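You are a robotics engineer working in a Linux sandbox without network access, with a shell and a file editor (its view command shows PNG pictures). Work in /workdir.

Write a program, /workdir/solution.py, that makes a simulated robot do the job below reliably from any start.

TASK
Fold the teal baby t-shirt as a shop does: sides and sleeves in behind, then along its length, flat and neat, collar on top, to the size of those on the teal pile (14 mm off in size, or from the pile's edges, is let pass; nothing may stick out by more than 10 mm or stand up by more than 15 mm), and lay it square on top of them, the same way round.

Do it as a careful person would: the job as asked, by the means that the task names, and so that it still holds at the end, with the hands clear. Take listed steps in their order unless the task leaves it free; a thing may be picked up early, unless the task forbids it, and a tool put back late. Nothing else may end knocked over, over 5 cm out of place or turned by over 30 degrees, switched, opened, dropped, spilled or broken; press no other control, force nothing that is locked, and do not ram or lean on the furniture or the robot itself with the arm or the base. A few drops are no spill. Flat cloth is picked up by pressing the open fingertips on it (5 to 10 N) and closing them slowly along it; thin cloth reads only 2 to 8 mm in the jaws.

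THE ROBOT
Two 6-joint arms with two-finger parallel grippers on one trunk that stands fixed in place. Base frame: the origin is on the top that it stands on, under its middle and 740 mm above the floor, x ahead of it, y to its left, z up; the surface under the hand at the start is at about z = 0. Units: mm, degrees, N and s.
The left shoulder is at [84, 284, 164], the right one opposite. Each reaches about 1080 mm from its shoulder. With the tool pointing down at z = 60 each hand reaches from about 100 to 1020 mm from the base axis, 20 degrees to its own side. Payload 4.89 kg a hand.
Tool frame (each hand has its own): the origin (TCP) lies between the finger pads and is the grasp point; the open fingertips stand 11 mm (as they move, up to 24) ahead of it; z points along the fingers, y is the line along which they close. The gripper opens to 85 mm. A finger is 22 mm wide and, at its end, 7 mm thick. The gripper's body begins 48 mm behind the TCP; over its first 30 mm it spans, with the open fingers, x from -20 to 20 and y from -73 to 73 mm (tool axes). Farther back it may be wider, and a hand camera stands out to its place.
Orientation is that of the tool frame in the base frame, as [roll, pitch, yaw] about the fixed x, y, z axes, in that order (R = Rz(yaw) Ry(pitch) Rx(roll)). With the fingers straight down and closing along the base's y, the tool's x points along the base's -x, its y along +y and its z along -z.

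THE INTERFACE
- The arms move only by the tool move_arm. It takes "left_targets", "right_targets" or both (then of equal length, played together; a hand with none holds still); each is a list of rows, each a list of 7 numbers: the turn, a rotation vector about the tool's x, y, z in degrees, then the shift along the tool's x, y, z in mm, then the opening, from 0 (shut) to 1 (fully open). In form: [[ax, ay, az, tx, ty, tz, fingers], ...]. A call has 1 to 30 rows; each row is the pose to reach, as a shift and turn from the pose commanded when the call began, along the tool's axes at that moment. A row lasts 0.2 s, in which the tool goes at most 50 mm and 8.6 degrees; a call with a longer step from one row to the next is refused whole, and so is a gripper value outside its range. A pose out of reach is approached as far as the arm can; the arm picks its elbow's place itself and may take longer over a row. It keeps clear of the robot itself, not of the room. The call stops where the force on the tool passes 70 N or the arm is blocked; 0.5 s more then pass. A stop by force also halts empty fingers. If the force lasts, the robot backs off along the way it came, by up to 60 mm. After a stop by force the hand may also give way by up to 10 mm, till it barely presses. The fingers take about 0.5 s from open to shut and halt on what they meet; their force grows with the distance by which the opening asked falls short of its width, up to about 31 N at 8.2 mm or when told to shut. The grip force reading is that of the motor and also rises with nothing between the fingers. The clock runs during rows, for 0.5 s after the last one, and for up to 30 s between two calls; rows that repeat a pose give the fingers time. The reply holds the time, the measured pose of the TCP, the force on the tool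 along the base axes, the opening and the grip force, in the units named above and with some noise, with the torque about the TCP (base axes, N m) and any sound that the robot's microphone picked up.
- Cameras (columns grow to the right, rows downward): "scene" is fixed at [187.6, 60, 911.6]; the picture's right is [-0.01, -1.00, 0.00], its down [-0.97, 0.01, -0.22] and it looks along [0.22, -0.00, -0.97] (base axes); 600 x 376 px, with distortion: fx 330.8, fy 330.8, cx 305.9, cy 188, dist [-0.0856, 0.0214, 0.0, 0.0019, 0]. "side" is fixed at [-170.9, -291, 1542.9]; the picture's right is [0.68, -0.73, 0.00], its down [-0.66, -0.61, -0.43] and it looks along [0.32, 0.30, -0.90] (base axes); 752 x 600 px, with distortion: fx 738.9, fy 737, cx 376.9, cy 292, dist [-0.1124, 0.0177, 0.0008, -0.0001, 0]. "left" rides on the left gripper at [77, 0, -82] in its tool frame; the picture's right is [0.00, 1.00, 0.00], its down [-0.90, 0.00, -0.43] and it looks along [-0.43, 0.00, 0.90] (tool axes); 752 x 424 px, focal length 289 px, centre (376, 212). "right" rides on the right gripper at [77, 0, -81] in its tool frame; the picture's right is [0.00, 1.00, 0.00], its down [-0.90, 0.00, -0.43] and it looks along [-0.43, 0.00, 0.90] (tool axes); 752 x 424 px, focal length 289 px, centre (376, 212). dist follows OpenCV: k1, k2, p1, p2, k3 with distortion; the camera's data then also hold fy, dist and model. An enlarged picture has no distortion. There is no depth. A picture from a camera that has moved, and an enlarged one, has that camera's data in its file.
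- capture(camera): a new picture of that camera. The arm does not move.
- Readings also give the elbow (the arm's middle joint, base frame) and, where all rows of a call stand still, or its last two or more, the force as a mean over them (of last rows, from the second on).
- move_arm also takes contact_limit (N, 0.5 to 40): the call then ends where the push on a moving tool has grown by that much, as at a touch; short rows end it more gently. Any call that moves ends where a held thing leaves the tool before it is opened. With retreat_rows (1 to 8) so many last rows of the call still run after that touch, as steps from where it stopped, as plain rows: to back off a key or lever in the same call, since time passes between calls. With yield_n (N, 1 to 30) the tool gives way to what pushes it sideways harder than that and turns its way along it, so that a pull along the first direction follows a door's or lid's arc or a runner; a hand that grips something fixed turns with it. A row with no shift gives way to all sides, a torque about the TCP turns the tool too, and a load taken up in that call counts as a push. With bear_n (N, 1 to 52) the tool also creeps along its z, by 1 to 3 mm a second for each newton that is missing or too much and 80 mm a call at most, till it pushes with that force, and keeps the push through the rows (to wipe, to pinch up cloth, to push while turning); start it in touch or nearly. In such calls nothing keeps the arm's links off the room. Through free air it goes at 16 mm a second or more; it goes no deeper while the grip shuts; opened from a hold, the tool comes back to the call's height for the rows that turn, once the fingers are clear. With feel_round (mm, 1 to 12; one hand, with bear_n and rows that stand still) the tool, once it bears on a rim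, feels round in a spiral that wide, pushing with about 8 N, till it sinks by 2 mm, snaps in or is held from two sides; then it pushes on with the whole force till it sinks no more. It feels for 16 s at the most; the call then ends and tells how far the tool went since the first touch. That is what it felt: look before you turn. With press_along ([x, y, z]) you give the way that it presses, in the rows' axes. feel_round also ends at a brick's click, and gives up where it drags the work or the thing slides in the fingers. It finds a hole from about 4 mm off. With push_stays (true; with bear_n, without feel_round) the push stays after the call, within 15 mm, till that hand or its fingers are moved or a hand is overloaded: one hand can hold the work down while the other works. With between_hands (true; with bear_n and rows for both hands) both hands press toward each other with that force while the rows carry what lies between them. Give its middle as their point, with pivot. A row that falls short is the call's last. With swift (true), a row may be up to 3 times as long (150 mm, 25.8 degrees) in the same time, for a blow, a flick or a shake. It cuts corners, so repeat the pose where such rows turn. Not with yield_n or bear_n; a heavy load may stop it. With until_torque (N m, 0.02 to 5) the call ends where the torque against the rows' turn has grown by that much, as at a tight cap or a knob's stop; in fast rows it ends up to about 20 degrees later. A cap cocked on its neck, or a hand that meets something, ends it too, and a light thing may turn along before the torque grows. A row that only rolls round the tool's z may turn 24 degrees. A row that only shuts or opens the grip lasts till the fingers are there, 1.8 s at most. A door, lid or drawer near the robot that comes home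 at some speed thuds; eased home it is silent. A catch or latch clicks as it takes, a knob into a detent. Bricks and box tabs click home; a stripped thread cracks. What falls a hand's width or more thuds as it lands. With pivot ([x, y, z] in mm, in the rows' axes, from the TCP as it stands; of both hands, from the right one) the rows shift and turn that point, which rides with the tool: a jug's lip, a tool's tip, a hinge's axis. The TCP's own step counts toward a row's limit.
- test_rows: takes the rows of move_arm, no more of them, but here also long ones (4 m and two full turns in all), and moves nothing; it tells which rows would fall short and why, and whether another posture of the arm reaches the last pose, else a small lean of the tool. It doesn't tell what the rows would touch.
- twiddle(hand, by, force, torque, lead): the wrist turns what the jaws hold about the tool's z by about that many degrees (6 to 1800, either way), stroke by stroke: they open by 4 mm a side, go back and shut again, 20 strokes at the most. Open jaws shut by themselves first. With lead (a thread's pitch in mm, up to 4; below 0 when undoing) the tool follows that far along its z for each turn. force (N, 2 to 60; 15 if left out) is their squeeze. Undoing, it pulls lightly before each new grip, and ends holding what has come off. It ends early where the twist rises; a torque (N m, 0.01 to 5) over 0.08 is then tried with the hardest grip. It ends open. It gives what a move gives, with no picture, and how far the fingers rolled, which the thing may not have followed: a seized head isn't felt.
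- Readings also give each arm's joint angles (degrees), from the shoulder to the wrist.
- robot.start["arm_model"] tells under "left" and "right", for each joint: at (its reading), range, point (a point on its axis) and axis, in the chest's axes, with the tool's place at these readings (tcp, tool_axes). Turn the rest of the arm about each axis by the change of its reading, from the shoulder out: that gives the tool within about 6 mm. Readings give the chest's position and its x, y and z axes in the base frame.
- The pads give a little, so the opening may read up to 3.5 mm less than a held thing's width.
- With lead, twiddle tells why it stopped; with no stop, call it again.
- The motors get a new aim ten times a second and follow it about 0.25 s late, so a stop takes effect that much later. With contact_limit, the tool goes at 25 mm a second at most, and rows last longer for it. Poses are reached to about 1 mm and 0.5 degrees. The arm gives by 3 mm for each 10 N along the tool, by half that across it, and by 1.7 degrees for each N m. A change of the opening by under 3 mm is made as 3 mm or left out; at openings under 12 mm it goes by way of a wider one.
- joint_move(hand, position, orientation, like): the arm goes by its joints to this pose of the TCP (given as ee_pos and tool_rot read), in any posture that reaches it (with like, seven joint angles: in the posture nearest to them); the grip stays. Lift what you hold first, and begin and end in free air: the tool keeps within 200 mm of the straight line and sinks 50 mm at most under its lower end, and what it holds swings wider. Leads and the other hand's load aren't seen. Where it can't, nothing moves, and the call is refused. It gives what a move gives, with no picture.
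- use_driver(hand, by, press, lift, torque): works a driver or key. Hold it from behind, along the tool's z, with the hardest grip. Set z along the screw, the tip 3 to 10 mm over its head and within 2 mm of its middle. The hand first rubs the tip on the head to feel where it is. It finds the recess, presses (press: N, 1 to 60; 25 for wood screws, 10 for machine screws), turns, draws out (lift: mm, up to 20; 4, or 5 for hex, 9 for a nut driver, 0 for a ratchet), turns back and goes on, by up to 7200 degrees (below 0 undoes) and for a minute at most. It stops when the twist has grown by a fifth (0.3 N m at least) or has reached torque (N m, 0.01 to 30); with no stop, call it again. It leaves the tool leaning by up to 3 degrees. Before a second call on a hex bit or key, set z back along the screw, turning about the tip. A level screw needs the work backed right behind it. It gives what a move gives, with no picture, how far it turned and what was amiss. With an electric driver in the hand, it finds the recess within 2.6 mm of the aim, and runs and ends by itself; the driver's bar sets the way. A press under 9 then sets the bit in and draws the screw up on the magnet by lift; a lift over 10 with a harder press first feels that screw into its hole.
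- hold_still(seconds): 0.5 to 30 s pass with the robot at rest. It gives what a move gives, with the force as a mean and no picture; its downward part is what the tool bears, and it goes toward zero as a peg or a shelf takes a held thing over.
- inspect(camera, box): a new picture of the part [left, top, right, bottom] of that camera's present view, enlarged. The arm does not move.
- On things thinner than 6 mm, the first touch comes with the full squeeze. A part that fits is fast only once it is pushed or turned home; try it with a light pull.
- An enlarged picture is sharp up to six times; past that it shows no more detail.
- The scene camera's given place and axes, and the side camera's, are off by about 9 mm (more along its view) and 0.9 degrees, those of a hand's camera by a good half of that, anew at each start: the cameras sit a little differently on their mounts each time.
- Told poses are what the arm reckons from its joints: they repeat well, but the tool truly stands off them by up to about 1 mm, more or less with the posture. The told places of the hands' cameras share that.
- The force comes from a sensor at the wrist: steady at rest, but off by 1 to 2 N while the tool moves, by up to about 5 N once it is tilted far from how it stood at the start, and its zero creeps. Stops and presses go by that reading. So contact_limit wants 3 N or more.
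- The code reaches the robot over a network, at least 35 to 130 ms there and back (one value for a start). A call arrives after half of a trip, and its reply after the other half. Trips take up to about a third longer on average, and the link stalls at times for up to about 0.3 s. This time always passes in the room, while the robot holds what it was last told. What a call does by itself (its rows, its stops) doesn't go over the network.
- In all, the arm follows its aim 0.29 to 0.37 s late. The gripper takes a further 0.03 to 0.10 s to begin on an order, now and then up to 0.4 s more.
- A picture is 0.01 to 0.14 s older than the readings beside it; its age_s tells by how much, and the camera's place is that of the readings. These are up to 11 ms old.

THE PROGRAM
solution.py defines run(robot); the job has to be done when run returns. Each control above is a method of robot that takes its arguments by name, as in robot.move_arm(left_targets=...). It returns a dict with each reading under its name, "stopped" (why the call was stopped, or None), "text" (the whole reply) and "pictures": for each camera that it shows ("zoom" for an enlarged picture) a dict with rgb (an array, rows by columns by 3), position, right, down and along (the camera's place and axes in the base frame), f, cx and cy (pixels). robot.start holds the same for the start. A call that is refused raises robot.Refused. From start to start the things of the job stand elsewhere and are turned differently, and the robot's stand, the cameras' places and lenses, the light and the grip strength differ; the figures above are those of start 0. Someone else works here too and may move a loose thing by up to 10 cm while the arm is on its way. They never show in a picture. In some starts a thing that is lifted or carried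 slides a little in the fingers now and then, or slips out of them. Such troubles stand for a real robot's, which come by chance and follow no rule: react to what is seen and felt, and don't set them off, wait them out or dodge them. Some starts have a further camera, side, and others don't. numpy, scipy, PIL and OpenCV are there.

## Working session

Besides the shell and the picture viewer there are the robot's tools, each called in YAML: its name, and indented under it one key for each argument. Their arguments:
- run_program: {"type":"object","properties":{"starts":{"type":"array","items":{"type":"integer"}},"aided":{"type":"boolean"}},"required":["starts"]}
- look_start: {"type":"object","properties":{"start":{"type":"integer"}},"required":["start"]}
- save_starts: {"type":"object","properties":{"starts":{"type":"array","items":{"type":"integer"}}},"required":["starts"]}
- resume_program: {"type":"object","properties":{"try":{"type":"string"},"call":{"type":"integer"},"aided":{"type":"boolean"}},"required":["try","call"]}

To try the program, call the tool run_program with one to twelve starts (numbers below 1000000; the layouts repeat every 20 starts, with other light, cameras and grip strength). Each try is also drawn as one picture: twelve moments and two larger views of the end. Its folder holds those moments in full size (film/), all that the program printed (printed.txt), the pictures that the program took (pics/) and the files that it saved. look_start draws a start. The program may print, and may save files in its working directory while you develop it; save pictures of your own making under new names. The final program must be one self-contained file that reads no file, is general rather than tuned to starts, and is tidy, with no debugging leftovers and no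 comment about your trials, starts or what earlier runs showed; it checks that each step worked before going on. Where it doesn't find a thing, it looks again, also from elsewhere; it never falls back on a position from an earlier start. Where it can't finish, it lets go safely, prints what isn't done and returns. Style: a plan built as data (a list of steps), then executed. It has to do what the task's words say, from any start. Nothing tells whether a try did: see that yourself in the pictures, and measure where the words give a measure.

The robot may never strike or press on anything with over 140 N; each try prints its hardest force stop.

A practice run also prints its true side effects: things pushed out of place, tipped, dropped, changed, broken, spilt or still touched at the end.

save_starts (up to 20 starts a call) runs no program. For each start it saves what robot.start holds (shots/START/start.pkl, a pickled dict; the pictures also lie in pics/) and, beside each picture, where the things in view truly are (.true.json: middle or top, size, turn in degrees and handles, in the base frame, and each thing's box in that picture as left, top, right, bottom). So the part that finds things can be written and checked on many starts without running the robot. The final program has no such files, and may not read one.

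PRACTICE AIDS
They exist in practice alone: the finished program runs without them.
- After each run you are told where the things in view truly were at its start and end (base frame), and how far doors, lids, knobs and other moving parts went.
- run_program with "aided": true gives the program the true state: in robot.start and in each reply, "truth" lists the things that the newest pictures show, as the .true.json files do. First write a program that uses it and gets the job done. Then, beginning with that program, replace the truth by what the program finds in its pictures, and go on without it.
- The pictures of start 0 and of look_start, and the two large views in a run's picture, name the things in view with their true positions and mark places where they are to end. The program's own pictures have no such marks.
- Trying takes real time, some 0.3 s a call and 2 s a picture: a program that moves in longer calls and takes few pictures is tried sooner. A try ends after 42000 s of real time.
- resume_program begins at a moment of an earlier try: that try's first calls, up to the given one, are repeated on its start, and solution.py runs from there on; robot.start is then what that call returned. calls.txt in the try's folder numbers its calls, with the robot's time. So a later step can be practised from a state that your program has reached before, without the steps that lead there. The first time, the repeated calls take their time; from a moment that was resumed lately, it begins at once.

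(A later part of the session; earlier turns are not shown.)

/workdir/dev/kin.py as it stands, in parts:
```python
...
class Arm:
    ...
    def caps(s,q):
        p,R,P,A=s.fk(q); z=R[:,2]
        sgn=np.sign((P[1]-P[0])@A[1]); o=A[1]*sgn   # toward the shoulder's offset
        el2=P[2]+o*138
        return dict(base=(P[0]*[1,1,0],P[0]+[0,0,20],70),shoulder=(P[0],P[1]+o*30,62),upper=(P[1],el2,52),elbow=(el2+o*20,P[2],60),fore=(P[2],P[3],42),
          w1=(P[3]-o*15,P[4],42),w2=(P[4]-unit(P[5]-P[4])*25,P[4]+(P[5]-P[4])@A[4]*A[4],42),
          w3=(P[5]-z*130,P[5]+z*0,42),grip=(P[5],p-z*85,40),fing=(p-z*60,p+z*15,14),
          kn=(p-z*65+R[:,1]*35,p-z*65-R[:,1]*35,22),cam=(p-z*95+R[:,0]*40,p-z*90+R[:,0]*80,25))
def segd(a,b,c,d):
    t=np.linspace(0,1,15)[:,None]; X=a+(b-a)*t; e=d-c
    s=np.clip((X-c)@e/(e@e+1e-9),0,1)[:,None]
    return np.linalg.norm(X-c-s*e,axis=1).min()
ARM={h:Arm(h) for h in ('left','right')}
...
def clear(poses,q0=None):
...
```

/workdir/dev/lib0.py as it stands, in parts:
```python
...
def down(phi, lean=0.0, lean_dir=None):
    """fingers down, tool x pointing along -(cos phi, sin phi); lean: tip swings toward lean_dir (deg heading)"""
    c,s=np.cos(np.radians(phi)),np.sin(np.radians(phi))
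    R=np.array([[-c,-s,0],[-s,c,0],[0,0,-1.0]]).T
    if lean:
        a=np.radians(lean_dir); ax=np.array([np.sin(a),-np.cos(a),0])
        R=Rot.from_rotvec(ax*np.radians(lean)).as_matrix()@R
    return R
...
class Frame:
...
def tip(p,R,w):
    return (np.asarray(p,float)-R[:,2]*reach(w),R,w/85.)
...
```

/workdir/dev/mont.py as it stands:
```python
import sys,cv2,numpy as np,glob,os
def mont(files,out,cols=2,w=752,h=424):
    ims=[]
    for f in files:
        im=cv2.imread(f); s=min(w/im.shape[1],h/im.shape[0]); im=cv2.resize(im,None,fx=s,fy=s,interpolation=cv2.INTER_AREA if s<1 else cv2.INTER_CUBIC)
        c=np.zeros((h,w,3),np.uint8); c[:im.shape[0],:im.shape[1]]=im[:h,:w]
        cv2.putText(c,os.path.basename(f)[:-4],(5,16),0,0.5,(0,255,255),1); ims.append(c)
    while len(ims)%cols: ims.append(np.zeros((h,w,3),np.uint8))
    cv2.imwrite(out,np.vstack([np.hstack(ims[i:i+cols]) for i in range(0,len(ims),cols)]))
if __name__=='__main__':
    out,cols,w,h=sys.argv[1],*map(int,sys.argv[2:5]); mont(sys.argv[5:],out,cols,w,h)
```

View /workdir/view/a.png

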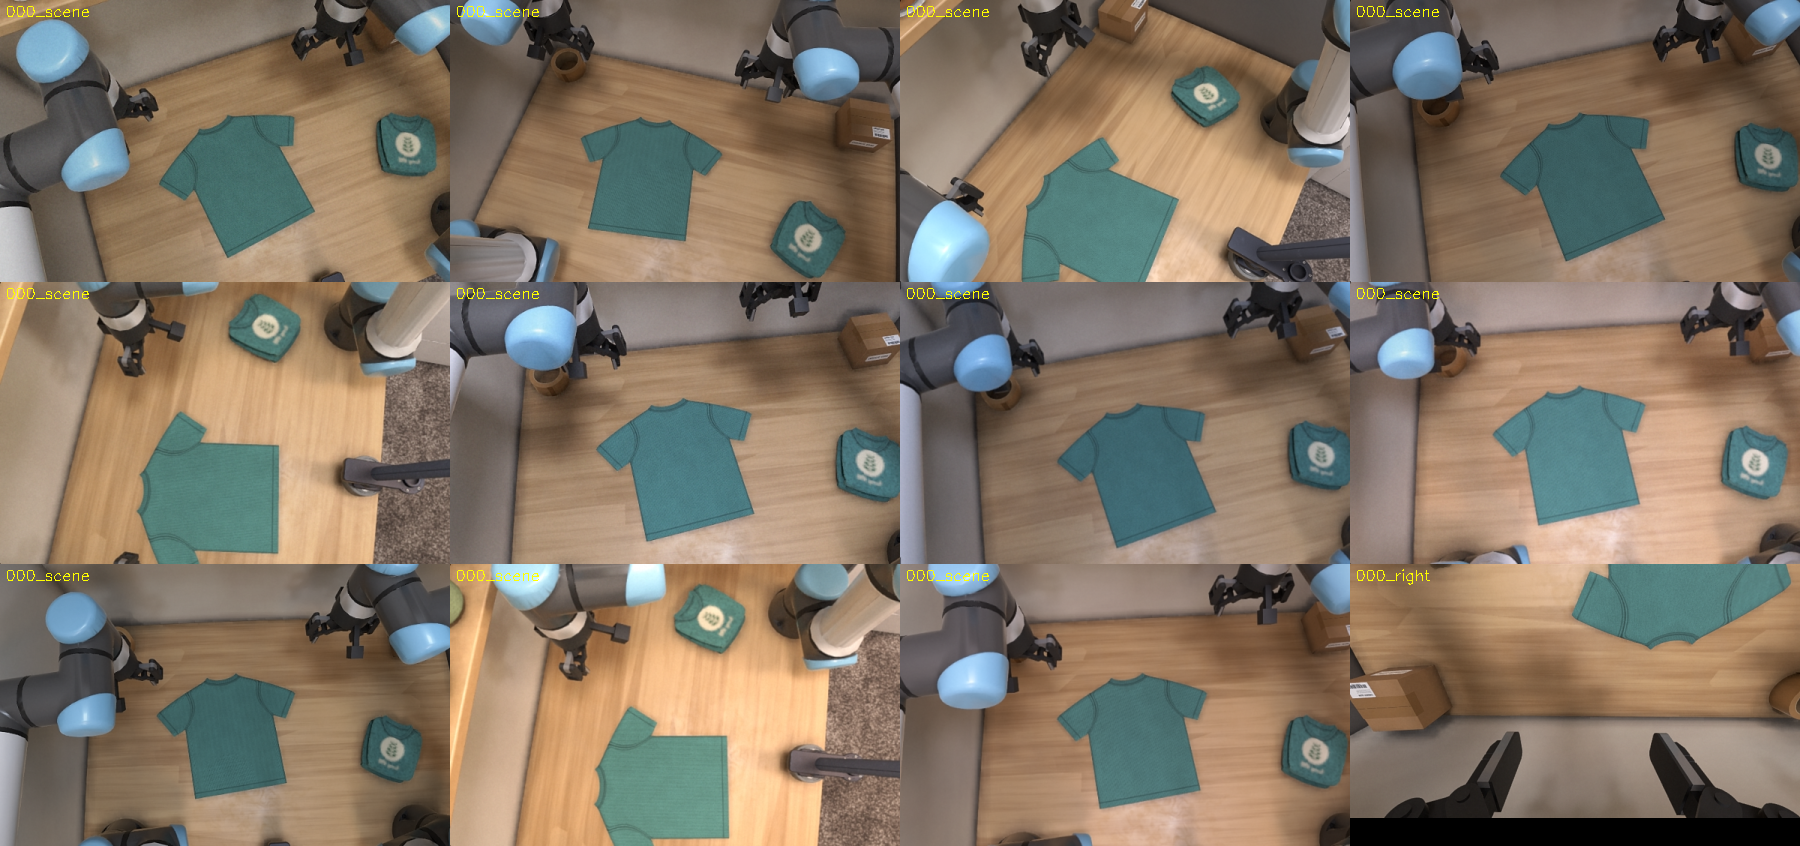

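run_program:
  starts: [15,35,55]
  aided: true

```text
start 15: the program ran to its end; ended at 15 s after 16 calls; force stops 0; side effects: none; picture: runs/004_start15/film.png
truly, at the start (base frame, mm): teal baby t-shirt middle [382.0, 107.0, 2.0], its own corners (two of the hem, then the upper outer ends) [[218.0, -49.0, 2.0], [184.0, 218.0, 5.0], [443.0, 326.0, 3.0], [495.0, -89.0, 3.0]], the middle of its top edge [541.0, 127.0, 2.0], 100% lying open; parcel tape middle [667.0, 460.0, 24.0], turned -86.0 degrees; folded teal baby t-shirt middle [303.0, -371.0, 30.0], turned -113.0 degrees; folded teal baby t-shirt middle [300.0, -371.0, 10.0], turned -116.0 degrees
truly, at the end (base frame, mm): teal baby t-shirt middle [382.0, 107.0, 2.0], its own corners (two of the hem, then the upper outer ends) [[218.0, -49.0, 2.0], [184.0, 218.0, 5.0], [443.0, 326.0, 3.0], [495.0, -89.0, 3.0]], the middle of its top edge [541.0, 127.0, 2.0], 100% lying open; folded teal baby t-shirt middle [303.0, -371.0, 30.0], turned -113.0 degrees; folded teal baby t-shirt middle [300.0, -371.0, 10.0], turned -116.0 degrees; parcel tape middle [667.0, 460.0, 24.0], turned -86.0 degrees
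, 1.9]
     r [199.7, 204.2, 95.2] cmd [199.8 207.3  27.6] [-180.0, 0.1, -172.9] F [0.5, -0.3, 0.6] w 31.7 g 0.0 q [65.3, 26.8, 0.0, 94.9, 121.8, 90.1, 58.2]
[pinch] t=6.9 wall=18 stop=None
     l [430.8, 303.9, 78.2] cmd [431.6 303.8  27.6] [179.7, 0.0, -173.0] F [0.0, -0.1, 0.2] w 0.0 g 18.7 q [-2.6, -2.9, 0.0, 136.0, 133.1, 90.3, 4.3]
     r [201.8, 189.7, 81.4] cmd [201.6 192.4  27.6] [179.9, 0.1, -172.9] F [-0.4, 0.5, 0.4] w 0.0 g 18.0 q [64.6, 26.2, 0.0, 98.3, 124.7, 90.0, 57.4]
 26.2, 0.0, 98.3, 124.7, 90.0, 57.4]
right_elbow: [134.2, -247.0, 544.8]
left joints allow a turn about the tool's z of: [180.0, -170.0]
right joints allow a turn about the tool's z of: [10.0, -230.0]
chest position: [-0.0, -0.0, 164.0]
chest axes: [[1.0, 0.0, 0.0], [0.0, 1.0, 0.0], [0.0, 0.0, 1.0]]
[arc1] t=9.0 wall=28 stop=None
     l [444.7, 200.2, 116.3] cmd [444.6 199.6 115.5] [-179.9, -0.1, -173.0] F [-0.3, 0.3, -0.1] w 0.0 g 17.8 q [12.1, 0.7, 0.0, 125.3, 126.0, 89.9, 19.0]
     r [204.2, 169.7, 50.1] cmd [204.5 169.6  49.9] [-179.9, 0.0, -172.9] F [-0.3, 0.7, -0.3] w 0.0 g 18.4 q [63.5, 26.8, 0.0, 103.1, 129.8, 90.0, 56.4]
[arc2] t=11.1 wall=37 stop=None
     l [457.7, 95.5, 37.9] cmd [457.6  95.4  36. ] [-179.8, -0.1, -173.0] F [0.3, 0.2, 0.2] w 0.0 g 18.3 q [24.0, 17.8, 0.0, 119.6, 137.5, 89.8, 30.9]
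     r [207.3, 146.3, 36.5] cmd [207.3 146.8  36. ] [-179.9, 0.0, -172.8] F [0.2, 0.5, 0.8] w 0.0 g 18.9 q [62.2, 25.7, 0.0, 107.5, 133.1, 90.1, 55.1]
[release] t=12.9 wall=45 stop=None
     l [461.5, 71.7, 147.8] cmd [460.7  70.6 146. ] [-179.7, 0.1, -172.9] F [0.0, -0.3, -0.7] w 51.5 g 0.0 q [26.3, 9.8, 0.0, 109.7, 119.7, 89.8, 33.4]
     r [210.1, 121.1, 146.6] cmd [210.4 122.  146. ] [179.9, 0.1, -172.8] F [0.1, 0.4, -0.6] w 51.5 g 0.0 q [60.7, 13.7, 0.0, 105.0, 118.9, 90.0, 53.5]
[away] t=15.2 wall=52 stop=None
     l [366.8, 367.5, 169.2] cmd [367.2 367.3 170. ] [-179.5, -0.1, -172.7] F [0.2, -0.2, -0.1] w 85.3 g 0.0 q [-16.2, -26.2, 0.0, 136.1, 109.8, 89.5, -8.8]
     r [382.4, -154.7, 170.2] cmd [ 382.1 -154.9  170. ] [179.6, -0.4, -172.8] F [-0.2, 0.7, -0.4] w 85.3 g 0.0 q [20.5, -7.6, 0.0, 123.7, 115.8, 89.5, 13.2]
    TRUTH [{'name': 'teal baby t-shirt', 'centre': [382.0, 107.0, 2.0], 'corners': [[218.0, -49.0, 2.0], [495.0, -89.0, 3.0], [443.0, 326.0, 3.0], [184.0, 218.0, 5.0]], 'top_z': 9.0, 'own_corners': [[218.0, -49.0, 2.0], [184.0, 218.0, 5.0], [443.0, 326.0, 3.0], [495.0, -89.0, 3.0]], 'lies_open': 1.0, 'neck': [541.0, 127.0, 2.0]}]
1798522847.3725219

start 35: the program ran to its end; ended at 17 s after 16 calls; force stops 0; side effects: none; picture: runs/004_start35/film.png
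truly, at the start (base frame, mm): teal baby t-shirt middle [382.0, 107.0, 2.0], its own corners (two of the hem, then the upper outer ends) [[218.0, -49.0, 2.0], [184.0, 218.0, 5.0], [443.0, 326.0, 3.0], [495.0, -89.0, 3.0]], the middle of its top edge [541.0, 127.0, 2.0], 100% lying open; ribbon spool middle [663.0, 332.0, 573.0], turned -80.0 degrees; parcel tape middle [667.0, 460.0, 24.0], turned -86.0 degrees; folded teal baby t-shirt middle [303.0, -371.0, 30.0], turned -113.0 degrees; folded teal baby t-shirt middle [300.0, -371.0, 10.0], turned -116.0 degrees; parcel middle [662.0, -490.0, 50.0], turned -86.0 degrees
truly, at the end (base frame, mm): teal baby t-shirt middle [384.0, 78.0, 5.0], its own corners (two of the hem, then the upper outer ends) [[218.0, -55.0, 2.0], [202.0, 114.0, 23.0], [458.0, 96.0, 15.0], [494.0, -95.0, 2.0]], the middle of its top edge [541.0, 121.0, 2.0], 81% lying open; folded teal baby t-shirt middle [303.0, -371.0, 30.0], turned -113.0 degrees; folded teal baby t-shirt middle [300.0, -371.0, 10.0], turned -116.0 degrees; parcel tape middle [667.0, 460.0, 24.0], turned -86.0 degrees
     r [200.7, 199.9, 27.8] cmd [200.8 199.4  27.6] [180.0, 0.0, -173.1] F [-0.1, 0.4, 0.6] w 29.7 g 0.0 q [65.0, 31.8, 0.0, 98.9, 130.7, 90.0, 58.1]
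[pinch] t=7.1 wall=79 stop=None
     l [432.7, 296.2, 26.3] cmd [432.6 295.9  27.6] [179.8, 0.3, -172.9] F [-0.3, 2.0, 5.7] w 2.3 g 6.3 q [-1.4, 5.5, 0.0, 139.0, 144.8, 90.2, 5.7]
     r [202.8, 186.0, 26.2] cmd [202.6 184.5  27.6] [179.7, 0.2, -173.0] F [-1.4, 2.3, 6.8] w 5.0 g 4.0 q [64.3, 30.5, 0.0, 101.6, 132.4, 90.0, 57.3]
.6, 132.4, 90.0, 57.3]
right_elbow: [147.0, -223.0, 530.0]
left joints allow a turn about the tool's z of: [180.0, -170.0]
right joints allow a turn about the tool's z of: [20.0, -230.0]
chest position: [-0.1, -0.1, 164.1]
chest axes: [[1.0, 0.0, 0.0001], [0.0, 1.0, 0.0001], [-0.0001, -0.0001, 1.0]]
[arc1] t=9.9 wall=178 stop=None
     l [445.3, 191.6, 105.2] cmd [445.6 191.5 107.7] [160.4, -0.1, -172.7] F [-0.1, 1.2, 0.1] w 2.3 g 6.6 q [22.5, 9.5, 0.0, 116.8, 116.2, 106.9, 31.3]
     r [205.2, 159.7, 39.5] cmd [205.5 161.4  42.1] [160.2, -0.1, -172.6] F [-0.2, 1.1, -0.8] w 3.3 g 41.4 q [57.8, 23.8, 0.0, 119.0, 158.2, 77.5, 52.1]
[arc2] t=12.1 wall=236 stop=None
     l [457.9, 87.9, 28.6] cmd [458.5  88.   30.4] [140.1, -0.3, -172.8] F [-0.2, 1.9, 0.7] w 2.3 g 6.3 q [37.2, 34.2, 0.0, 95.5, 99.2, 117.1, 51.8]
     r [208.3, 137.8, 28.5] cmd [208.2 139.4  30.4] [140.2, -0.1, -172.7] F [-0.3, 0.9, 1.9] w 3.3 g 42.2 q [49.6, 28.7, 0.0, 132.6, 190.5, 61.7, 49.9]
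[release] t=14.7 wall=277 stop=None
     l [461.8, 63.8, 139.2] cmd [461.6  63.2 140.4] [-180.0, -0.4, -173.1] F [-0.2, -0.1, -0.2] w 50.8 g 0.0 q [27.0, 11.3, 0.0, 109.2, 120.2, 89.8, 33.9]
     r [211.8, 113.7, 138.2] cmd [211.3 114.6 140.4] [-179.8, -0.1, -172.7] F [-0.3, -0.2, -0.5] w 50.8 g 0.0 q [60.2, 13.6, 0.0, 106.4, 119.8, 90.1, 52.9]
[away] t=17.0 wall=283 stop=None
     l [367.0, 367.3, 167.3] cmd [367.2 367.3 170. ] [-179.7, -0.3, -172.6] F [0.1, -0.1, 0.4] w 85.1 g 0.0 q [-16.0, -25.8, 0.0, 136.2, 110.0, 89.7, -8.6]
     r [383.4, -155.3, 168.2] cmd [ 382.1 -154.9  170. ] [-179.8, -0.2, -172.6] F [-0.1, 0.0, 0.3] w 84.8 g 0.0 q [20.7, -7.3, 0.0, 123.8, 116.3, 90.2, 13.3]
    TRUTH [{'name': 'teal baby t-shirt', 'centre': [384.0, 78.0, 5.0], 'corners': [[218.0, -55.0, 2.0], [494.0, -95.0, 2.0], [527.0, 190.0, 4.0], [194.0, 148.0, 15.0]], 'top_z': 26.0, 'own_corners': [[218.0, -55.0, 2.0], [202.0, 114.0, 23.0], [458.0, 96.0, 15.0], [494.0, -95.0, 2.0]], 'lies_open': 0.81, 'neck': [541.0, 121.0, 2.0]}]
1798523078.1806605

start 55: the program ran to its end; ended at 9 s after 6 calls; force stops 0; side effects: none; picture: runs/004_start55/film.png
truly, at the start (base frame, mm): teal baby t-shirt middle [382.0, 107.0, 2.0], its own corners (two of the hem, then the upper outer ends) [[218.0, -49.0, 2.0], [184.0, 218.0, 5.0], [443.0, 326.0, 3.0], [495.0, -89.0, 3.0]], the middle of its top edge [541.0, 127.0, 2.0], 100% lying open; parcel tape middle [667.0, 460.0, 24.0], turned -86.0 degrees; folded teal baby t-shirt middle [303.0, -371.0, 30.0], turned -113.0 degrees; folded teal baby t-shirt middle [300.0, -371.0, 10.0], turned -116.0 degrees; parcel middle [662.0, -490.0, 50.0], turned -86.0 degrees
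truly, at the end (base frame, mm): teal baby t-shirt middle [375.0, 114.0, 2.0], its own corners (two of the hem, then the upper outer ends) [[461.0, -95.0, 2.0], [201.0, -30.0, 5.0], [196.0, 250.0, 3.0], [598.0, 149.0, 2.0]], the middle of its top edge [413.0, 270.0, 2.0], 100% lying open; folded teal baby t-shirt middle [303.0, -371.0, 30.0], turned -113.0 degrees; folded teal baby t-shirt middle [300.0, -371.0, 10.0], turned -116.0 degrees; parcel tape middle [667.0, 460.0, 24.0], turned -86.0 degrees
55 1798522791.1695662
[above] t=3.5 wall=11 stop=None
     l [488.7, 120.6, 16.2] cmd [488.8 120.5  16. ] [180.0, -0.3, -172.8] F [-0.1, -0.1, 0.2] w 85.2 g 0.1 q [20.0, 21.4, 0.0, 118.8, 140.0, 89.9, 27.2]
     r [250.3, 91.1, 15.8] cmd [250.6  90.7  16. ] [180.0, 0.1, -172.9] F [0.4, 0.8, 1.2] w 85.2 g 0.0 q [55.4, 23.7, 0.0, 115.2, 138.9, 90.1, 48.3]
[turn] t=7.2 wall=92 stop=None
     l [400.5, 218.7, 13.0] cmd [400.3 218.3  16. ] [-179.7, -0.1, -103.1] F [1.2, -0.8, 3.2] w 85.6 g 0.3 q [10.7, 8.1, 0.0, 139.4, 147.7, 89.9, 87.7]
     r [346.4, -16.0, 13.4] cmd [346.8 -15.7  16. ] [179.9, 0.1, -102.6] F [-0.9, 1.0, 3.4] w 85.2 g 0.7 q [38.9, 18.9, 0.0, 123.6, 142.5, 89.9, -38.4]
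[up] t=8.7 wall=119 stop=None
     l [400.2, 217.9, 160.3] cmd [400.3 218.3 161. ] [179.7, 0.1, -102.6] F [0.1, -0.1, -0.3] w 85.2 g 0.1 q [11.0, -10.2, 0.0, 127.4, 117.0, 90.1, 88.4]
     r [346.8, -15.8, 160.6] cmd [346.8 -15.7 161. ] [180.0, 0.1, -102.8] F [0.5, 0.3, -0.1] w 85.2 g 0.0 q [38.9, 4.2, 0.0, 114.0, 118.4, 89.9, -38.2]
    TRUTH [{'name': 'teal baby t-shirt', 'centre': [375.0, 114.0, 2.0], 'corners': [[461.0, -95.0, 2.0], [598.0, 149.0, 2.0], [196.0, 250.0, 3.0], [201.0, -30.0, 5.0]], 'top_z': 8.0, 'own_corners': [[461.0, -95.0, 2.0], [201.0, -30.0, 5.0], [196.0, 250.0, 3.0], [598.0, 149.0, 2.0]], 'lies_open': 1.0, 'neck': [413.0, 270.0, 2.0]}]
1798522916.369934
```

```bash
cd /workdir; ls runs; for d in runs/*start{15,35,55}; do echo $d; grep -v "^ *[lr] \[" $d/printed.txt | cut -c1-400; done
```

```text
002_start0
004_start15
004_start35
004_start55
runs/004_start15
15 1798522791.4394548
[up] t=2.8 wall=7 stop=None
[above] t=4.5 wall=11 stop=None
[pinch] t=6.9 wall=18 stop=None
 26.2, 0.0, 98.3, 124.7, 90.0, 57.4]
right_elbow: [134.2, -247.0, 544.8]
left joints allow a turn about the tool's z of: [180.0, -170.0]
right joints allow a turn about the tool's z of: [10.0, -230.0]
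chest position: [-0.0, -0.0, 164.0]
chest axes: [[1.0, 0.0, 0.0], [0.0, 1.0, 0.0], [0.0, 0.0, 1.0]]
[arc1] t=9.0 wall=28 stop=None
[arc2] t=11.1 wall=37 stop=None
[release] t=12.9 wall=45 stop=None
[away] t=15.2 wall=52 stop=None
    TRUTH [{'name': 'teal baby t-shirt', 'centre': [382.0, 107.0, 2.0], 'corners': [[218.0, -49.0, 2.0], [495.0, -89.0, 3.0], [443.0, 326.0, 3.0], [184.0, 218.0, 5.0]], 'top_z': 9.0, 'own_corners': [[218.0, -49.0, 2.0], [184.0, 218.0, 5.0], [443.0, 326.0, 3.0], [495.0, -89.0, 3.0]], 'lies_open': 1.0, 'neck': [541.0, 127.0, 2.0]}]
1798522847.3725219
runs/004_start35
35 1798522790.7118983
[up] t=3.0 wall=8 stop=None
[above] t=4.6 wall=16 stop=None
[pinch] t=7.1 wall=79 stop=None
.6, 132.4, 90.0, 57.3]
right_elbow: [147.0, -223.0, 530.0]
left joints allow a turn about the tool's z of: [180.0, -170.0]
right joints allow a turn about the tool's z of: [20.0, -230.0]
chest position: [-0.1, -0.1, 164.1]
chest axes: [[1.0, 0.0, 0.0001], [0.0, 1.0, 0.0001], [-0.0001, -0.0001, 1.0]]
[arc1] t=9.9 wall=178 stop=None
[arc2] t=12.1 wall=236 stop=None
[release] t=14.7 wall=277 stop=None
[away] t=17.0 wall=283 stop=None
    TRUTH [{'name': 'teal baby t-shirt', 'centre': [384.0, 78.0, 5.0], 'corners': [[218.0, -55.0, 2.0], [494.0, -95.0, 2.0], [527.0, 190.0, 4.0], [194.0, 148.0, 15.0]], 'top_z': 26.0, 'own_corners': [[218.0, -55.0, 2.0], [202.0, 114.0, 23.0], [458.0, 96.0, 15.0], [494.0, -95.0, 2.0]], 'lies_open': 0.81, 'neck': [541.0, 121.0, 2.0]}]
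1798523078.1806605
runs/004_start55
55 1798522791.1695662
[above] t=3.5 wall=11 stop=None
[turn] t=7.2 wall=92 stop=None
[up] t=8.7 wall=119 stop=None
    TRUTH [{'name': 'teal baby t-shirt', 'centre': [375.0, 114.0, 2.0], 'corners': [[461.0, -95.0, 2.0], [598.0, 149.0, 2.0], [196.0, 250.0, 3.0], [201.0, -30.0, 5.0]], 'top_z': 8.0, 'own_corners': [[461.0, -95.0, 2.0], [201.0, -30.0, 5.0], [196.0, 250.0, 3.0], [598.0, 149.0, 2.0]], 'lies_open': 1.0, 'neck': [413.0, 270.0, 2.0]}]
1798522916.369934
```

```bash
cd /workdir; head -8 runs/004_start15/printed.txt; python3 dev/mont.py view/a.png 3 640 361 runs/004_start35/my_*.png runs/004_start55/my_*.png
```

```text
15 1798522791.4394548
[up] t=2.8 wall=7 stop=None
     l [429.4, 314.7, 149.9] cmd [430.2 314.7 150. ] [179.8, 0.1, -173.0] F [0.0, 0.0, 0.0] w 33.5 g 0.0 q [-4.4, -11.3, 0.0, 130.1, 118.9, 90.2, 2.6]
     r [206.5, 146.0, 149.9] cmd [207.4 145.8 150. ] [-179.6, 0.2, -172.8] F [0.1, -0.2, -0.3] w 34.6 g 0.1 q [62.4, 16.6, 0.0, 100.6, 117.0, 90.4, 55.2]
[above] t=4.5 wall=11 stop=None
     l [429.7, 318.7, 92.8] cmd [429.7 318.7  27.6] [179.9, 0.1, -173.0] F [-0.1, 0.1, -0.1] w 29.5 g 0.0 q [-5.1, -5.6, 0.0, 135.6, 130.2, 90.2, 1.9]
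     r [199.7, 204.2, 95.2] cmd [199.8 207.3  27.6] [-180.0, 0.1, -172.9] F [0.5, -0.3, 0.6] w 31.7 g 0.0 q [65.3, 26.8, 0.0, 94.9, 121.8, 90.1, 58.2]
[pinch] t=6.9 wall=18 stop=None
```

View /workdir/view/a.png

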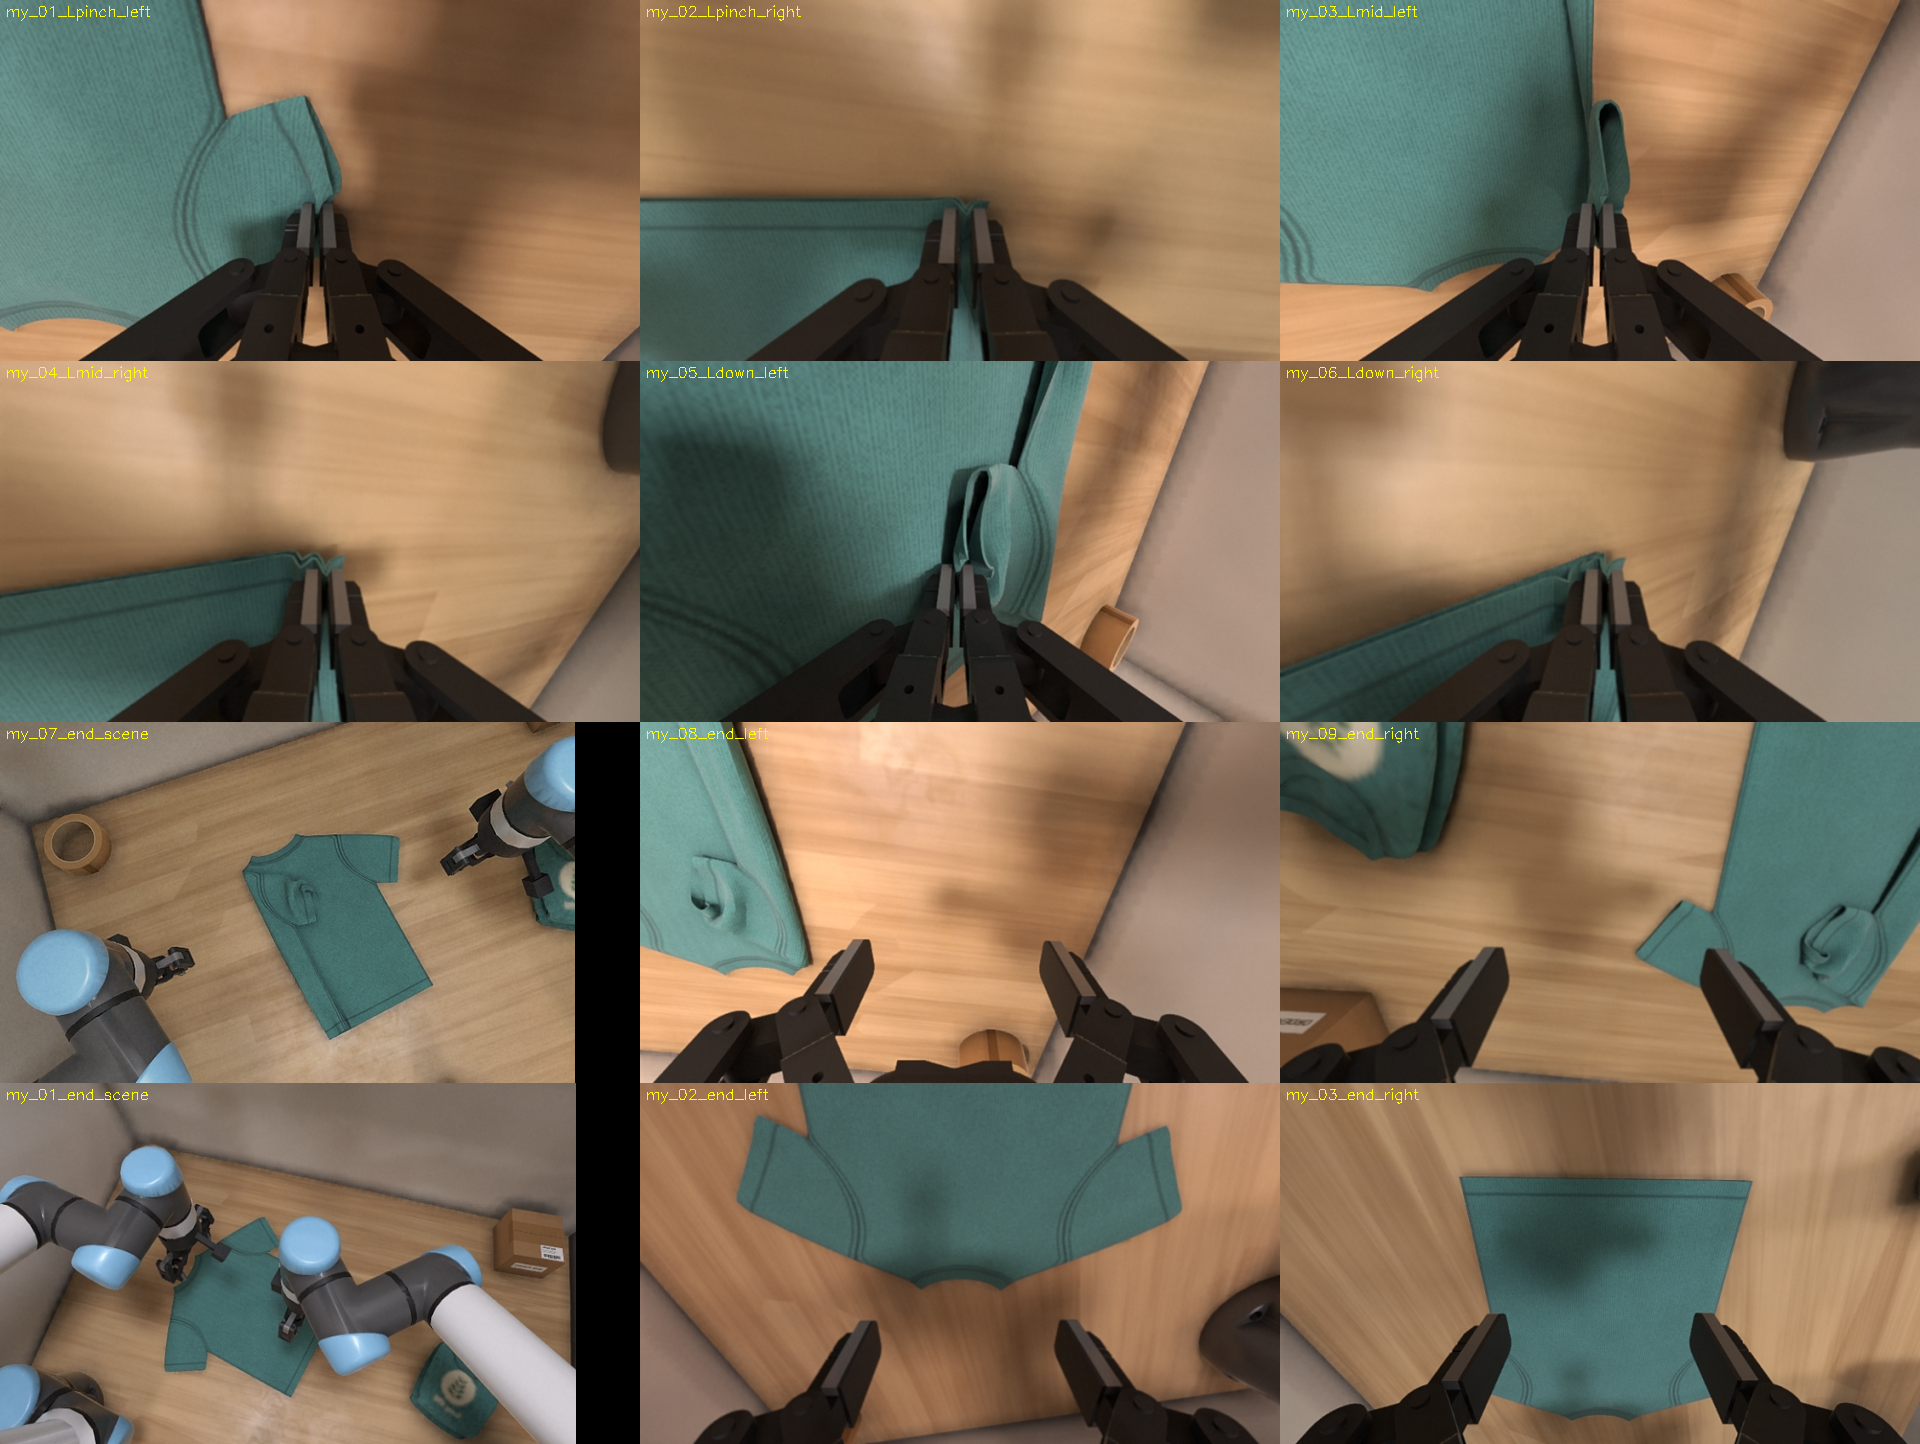

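```bash
cd /workdir; python3 - <<'E'
import cv2,numpy as np
d='runs/004_start35/'
def c(f,x,y,w,h,s=3): return cv2.resize(cv2.imread(d+f)[y:y+h,x:x+w],(600,600),interpolation=cv2.INTER_CUBIC)
print(cv2.imread(d+'my_07_end_scene.png').shape)
a=[c('my_01_Lpinch_left.png',270,100,200,200),c('my_03_Lmid_left.png',270,90,200,200),c('my_05_Ldown_left.png',290,90,200,200),c('my_04_Lmid_right.png',300,170,140,140),c('my_08_end_left.png',0,110,200,200),c('my_09_end_right.png',552,160,200,200)]
cv2.imwrite('view/a.png',np.vstack([np.hstack(a[:3]),np.hstack(a[3:])]))
E
```

```text
(377, 600, 3)
```

View /workdir/view/a.png

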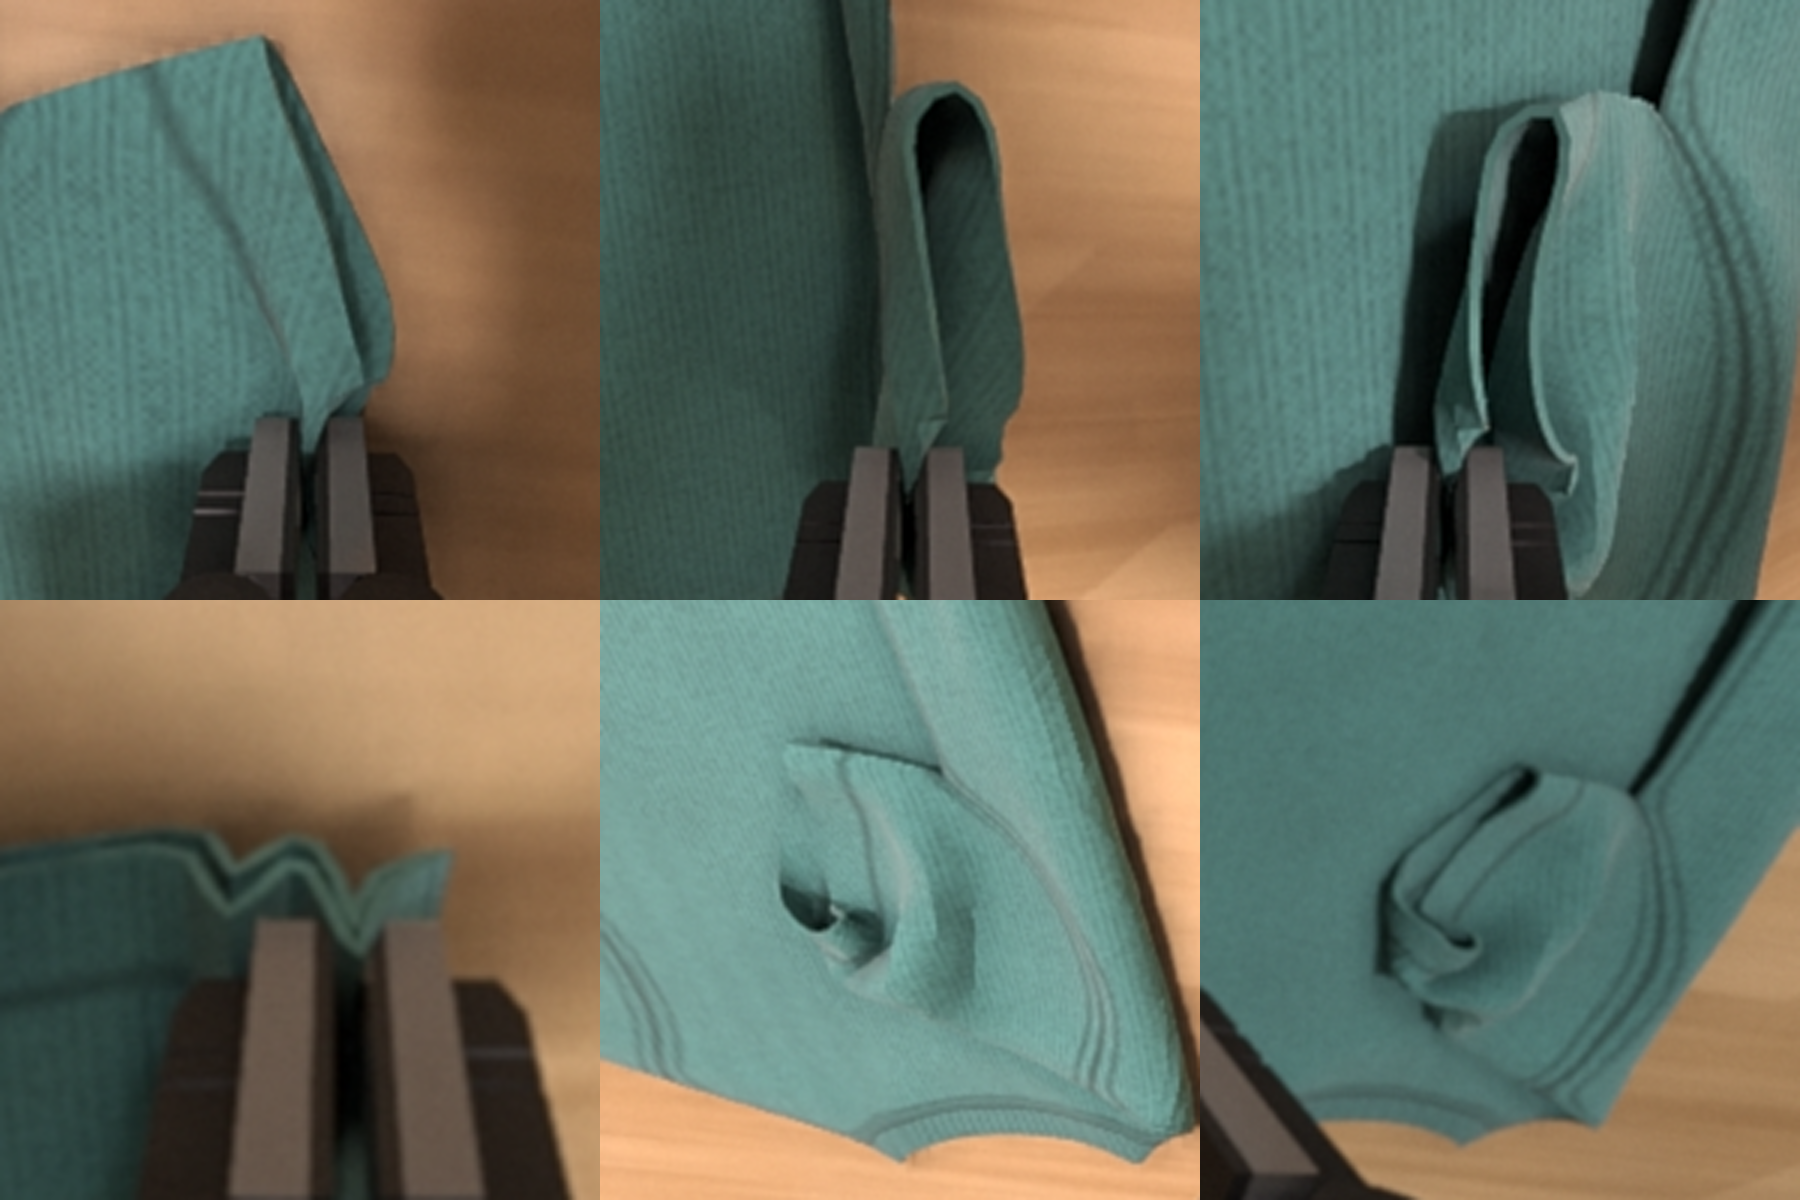

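```bash
cd /workdir/dev; cat > search1.py <<'E'
from kin import *
from lib0 import Frame, tip
import itertools,sys
from functools import lru_cache
def solo(h,p,R,wall=600):
    q0=ARM[h].at.copy()
    # seed the wrist roll
    hd=np.degrees(np.arctan2(p[1]-ARM[h].pt[0][1],p[0]-60)); phi=np.degrees(np.arctan2(-R[1,0],-R[0,0]))
    q0[0]=(-hd-18) if h=='left' else hd-18
    q0[5]=((q0[0]+phi if h=='left' else q0[0]-phi)+180)%360-180
    c,Q=clear({h:(p,R)},{h:q0})
    if Q is None: return c,None
    C=ARM[h].caps(Q[h]); res=[c]
    for a,x in C.items():
        for e in x[:2]:
            res.append((round(wall-e[0]-x[2]),h[0]+a+'-wall')); res.append((round(550-e[1]-x[2]),h[0]+a+'-lwall'))
            if a not in('fing','base'): res.append((round(e[2]-x[2])+15,h[0]+a+'-table'))
            res.append((round(np.hypot(max(0,wall-160-e[0]),max(0,535-e[2]))-x[2]),h[0]+a+'-shelf'))
    res.append((round(175-abs(Q[h][5]))*3,h[0]+'q7'))
    return min(res),C
def pair(Cl,Cr):
    return min((round(segd(x[0],x[1],y[0],y[1])-x[2]-y[2]),f'L{a}-R{b}') for a,x in Cl.items() for b,y in Cr.items() if not (a=='base' and b=='base'))
def best(seqs):
    """seqs: two lists of (point, phi, lean, leandir); try both hand assignments and flips"""
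    out=[]
    for hands in (('left','right'),('right','left')):
        opts=[]
        for h,sq in zip(hands,seqs):
            o=[]
            for fl in (0,180):
                r=[solo(h,*tip(p,down(phi+fl,ln,ld),20)[:2]) for p,phi,ln,ld in sq]
                m=min(x[0] for x in r)
                if m[0]>0: o.append((fl,m,[x[1] for x in r]))
            opts.append(o)
        for a,b in itertools.product(*opts):
            m=min([a[1],b[1]]+[pair(*((x,y) if hands[0]=='left' else (y,x))) for x,y in zip(a[2],b[2])])
            out.append((m,hands[0][0],a[0],b[0]))
    return max(out) if out else ((-99,''),)
if __name__=='__main__':
  for ang,cs in ((0,[(340,30),(360,60),(360,0)]),(30,[(330,60),(360,60),(330,100)]),(-30,[(330,60),(360,60),(330,100)]),(60,[(310,60),(330,100),(340,60)]),(90,[(300,100),(320,70)]),(-60,[(310,100),(330,60)]),(-90,[(300,100),(320,140)])):
    for c in cs:
        W=Frame(Frame(c,ang)(-178,0),ang); r=[]
        for sd in (1,-1):
            ld=ang+sd*90
            r.append(best([[(W(262,sd*200,0),ang+sd*28,0,ld),(W(262,sd*84,90),ang+sd*10,25,ld),(W(262,-sd*25,10),ang,50,ld)],[(W(12,sd*125,0),ang,0,ld),(W(12,sd*84,30),ang,25,ld),(W(12,sd*45,10),ang,50,ld)]]))
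        print(ang,c,r,flush=True)
E
time python3 search1.py
```

```text
0 (340, 30) [((33, 'lkn-table'), 'l', 180, 180), ((25, 'Lupper-Rw3'), 'l', 0, 180)]
0 (360, 60) [((33, 'lkn-table'), 'l', 180, 180), ((22, 'Lupper-Rw3'), 'l', 0, 180)]
0 (360, 0) [((33, 'lkn-table'), 'r', 0, 180), ((33, 'lkn-table'), 'r', 180, 180)]
30 (330, 60) [((5, 'Lw1-Rw2'), 'r', 0, 180), ((10, 'lw2-shoulder'), 'l', 0, 0)]
30 (360, 60) [((-99, ''),), ((25, 'lw2-wall'), 'l', 0, 0)]
30 (330, 100) [((20, 'relbow-pole'), 'r', 0, 180), ((-37, 'Lfore-Rw2'), 'r', 0, 180)]
-30 (330, 60) [((-99, ''),), ((-30, 'Lw2-Rw1'), 'l', 0, 180)]
-30 (360, 60) [((4, 'rw1-wall'), 'r', 0, 0), ((-99, ''),)]
-30 (330, 100) [((-99, ''),), ((-39, 'Lw1-Rw1'), 'l', 180, 180)]
60 (310, 60) [((-99, ''),), ((-99, ''),)]
60 (330, 100) [((-99, ''),), ((-99, ''),)]
60 (340, 60) [((-99, ''),), ((-99, ''),)]
90 (300, 100) [((-99, ''),), ((-99, ''),)]
90 (320, 70) [((-99, ''),), ((27, 'lkn-wall'), 'l', 0, 180)]
-60 (310, 100) [((-99, ''),), ((-99, ''),)]
-60 (330, 60) [((13, 'rw1-wall'), 'r', 0, 180), ((-99, ''),)]
-90 (300, 100) [((-99, ''),), ((-99, ''),)]
-90 (320, 140) [((-99, ''),), ((-99, ''),)]
real	0m19.076s
user	0m18.383s
sys	0m0.282s
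```

```bash
cd /workdir/dev; cat > search2.py <<'E'
from search1 import *
def chk(W,far,fl,nfl,lean,wall):
    near='left' if far=='right' else 'right'; out=[]
    for sd in (1,-1):
        ld=W.ang+sd*90; ang=W.ang; r=[]
        for A,B in zip([(W(262,sd*200,0),ang+sd*28,0,ld),(W(262,sd*84,90),ang+sd*10,lean/2,ld),(W(262,-sd*25,10),ang,lean,ld),(W(262,-sd*50,60),ang,lean,ld)],[(W(12,sd*125,0),ang,0,ld),(W(12,sd*84,30),ang,lean/2,ld),(W(12,sd*45,10),ang,lean,ld),(W(12,sd*20,60),ang,lean,ld)]):
            a=solo(far,*tip(A[0],down(A[1]+fl,A[2],A[3]),20)[:2],wall); b=solo(near,*tip(B[0],down(B[1]+nfl,B[2],B[3]),20)[:2],wall)
            m=[a[0],b[0]]
            if a[1] and b[1]: m.append(pair(*((a[1],b[1]) if far=='left' else (b[1],a[1]))))
            r.append(min(m))
        out.append(r)
    return out
for o,ang,wall in (((201,84.5),7.1,750),((170,70),0,600),((185,70),0,600),((170,40),0,600),((175,60),7,600),((175,80),-7,600)):
    print(o,ang)
    for far,fl,nfl in (('left',0,180),('left',180,180),('right',0,180),('right',180,180)):
        print('   ',far,fl,nfl,*[min(r) for r in chk(Frame(o,ang),far,fl,nfl,50,wall)])
E
python3 search2.py
```

```text
(201, 84.5) 7.1
    left 0 180 (27, 'Lshoulder-Rw3') (-10, 'Lupper-Rw2')
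    left 180 180 (27, 'Lshoulder-Rw3') (-999, 'left unreachable')
    right 0 180 (18, 'lelbow-lwall') (-999, 'left unreachable')
    right 180 180 (18, 'lelbow-lwall') (-999, 'left unreachable')
(170, 70) 0
    left 0 180 (33, 'lkn-table') (0, 'Lupper-Rw3')
    left 180 180 (33, 'lkn-table') (-999, 'left unreachable')
    right 0 180 (11, 'lelbow-lwall') (-999, 'left unreachable')
    right 180 180 (11, 'lelbow-lwall') (-999, 'left unreachable')
(185, 70) 0
    left 0 180 (33, 'lkn-table') (9, 'Lupper-Rw2')
    left 180 180 (33, 'lkn-table') (-999, 'left unreachable')
    right 0 180 (21, 'lelbow-lwall') (-999, 'left unreachable')
    right 180 180 (21, 'lelbow-lwall') (-999, 'left unreachable')
(170, 40) 0
    left 0 180 (33, 'lkn-table') (12, 'Lupper-Rw3')
    left 180 180 (33, 'lkn-table') (-999, 'left unreachable')
    right 0 180 (26, 'lelbow-lwall') (-999, 'left unreachable')
    right 180 180 (26, 'lelbow-lwall') (-999, 'left unreachable')
(175, 60) 7
    left 0 180 (24, 'Lshoulder-Rw3') (-24, 'Lupper-Rw3')
    left 180 180 (24, 'Lshoulder-Rw3') (-999, 'left unreachable')
    right 0 180 (8, 'lelbow-lwall') (-999, 'left unreachable')
    right 180 180 (8, 'lelbow-lwall') (-999, 'left unreachable')
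(175, 80) -7
    left 0 180 (33, 'lkn-table') (15, 'Lupper-Rw2')
    left 180 180 (33, 'lkn-table') (-999, 'left unreachable')
    right 0 180 (23, 'lelbow-lwall') (-999, 'left unreachable')
    right 180 180 (23, 'lelbow-lwall') (-999, 'left unreachable')
```

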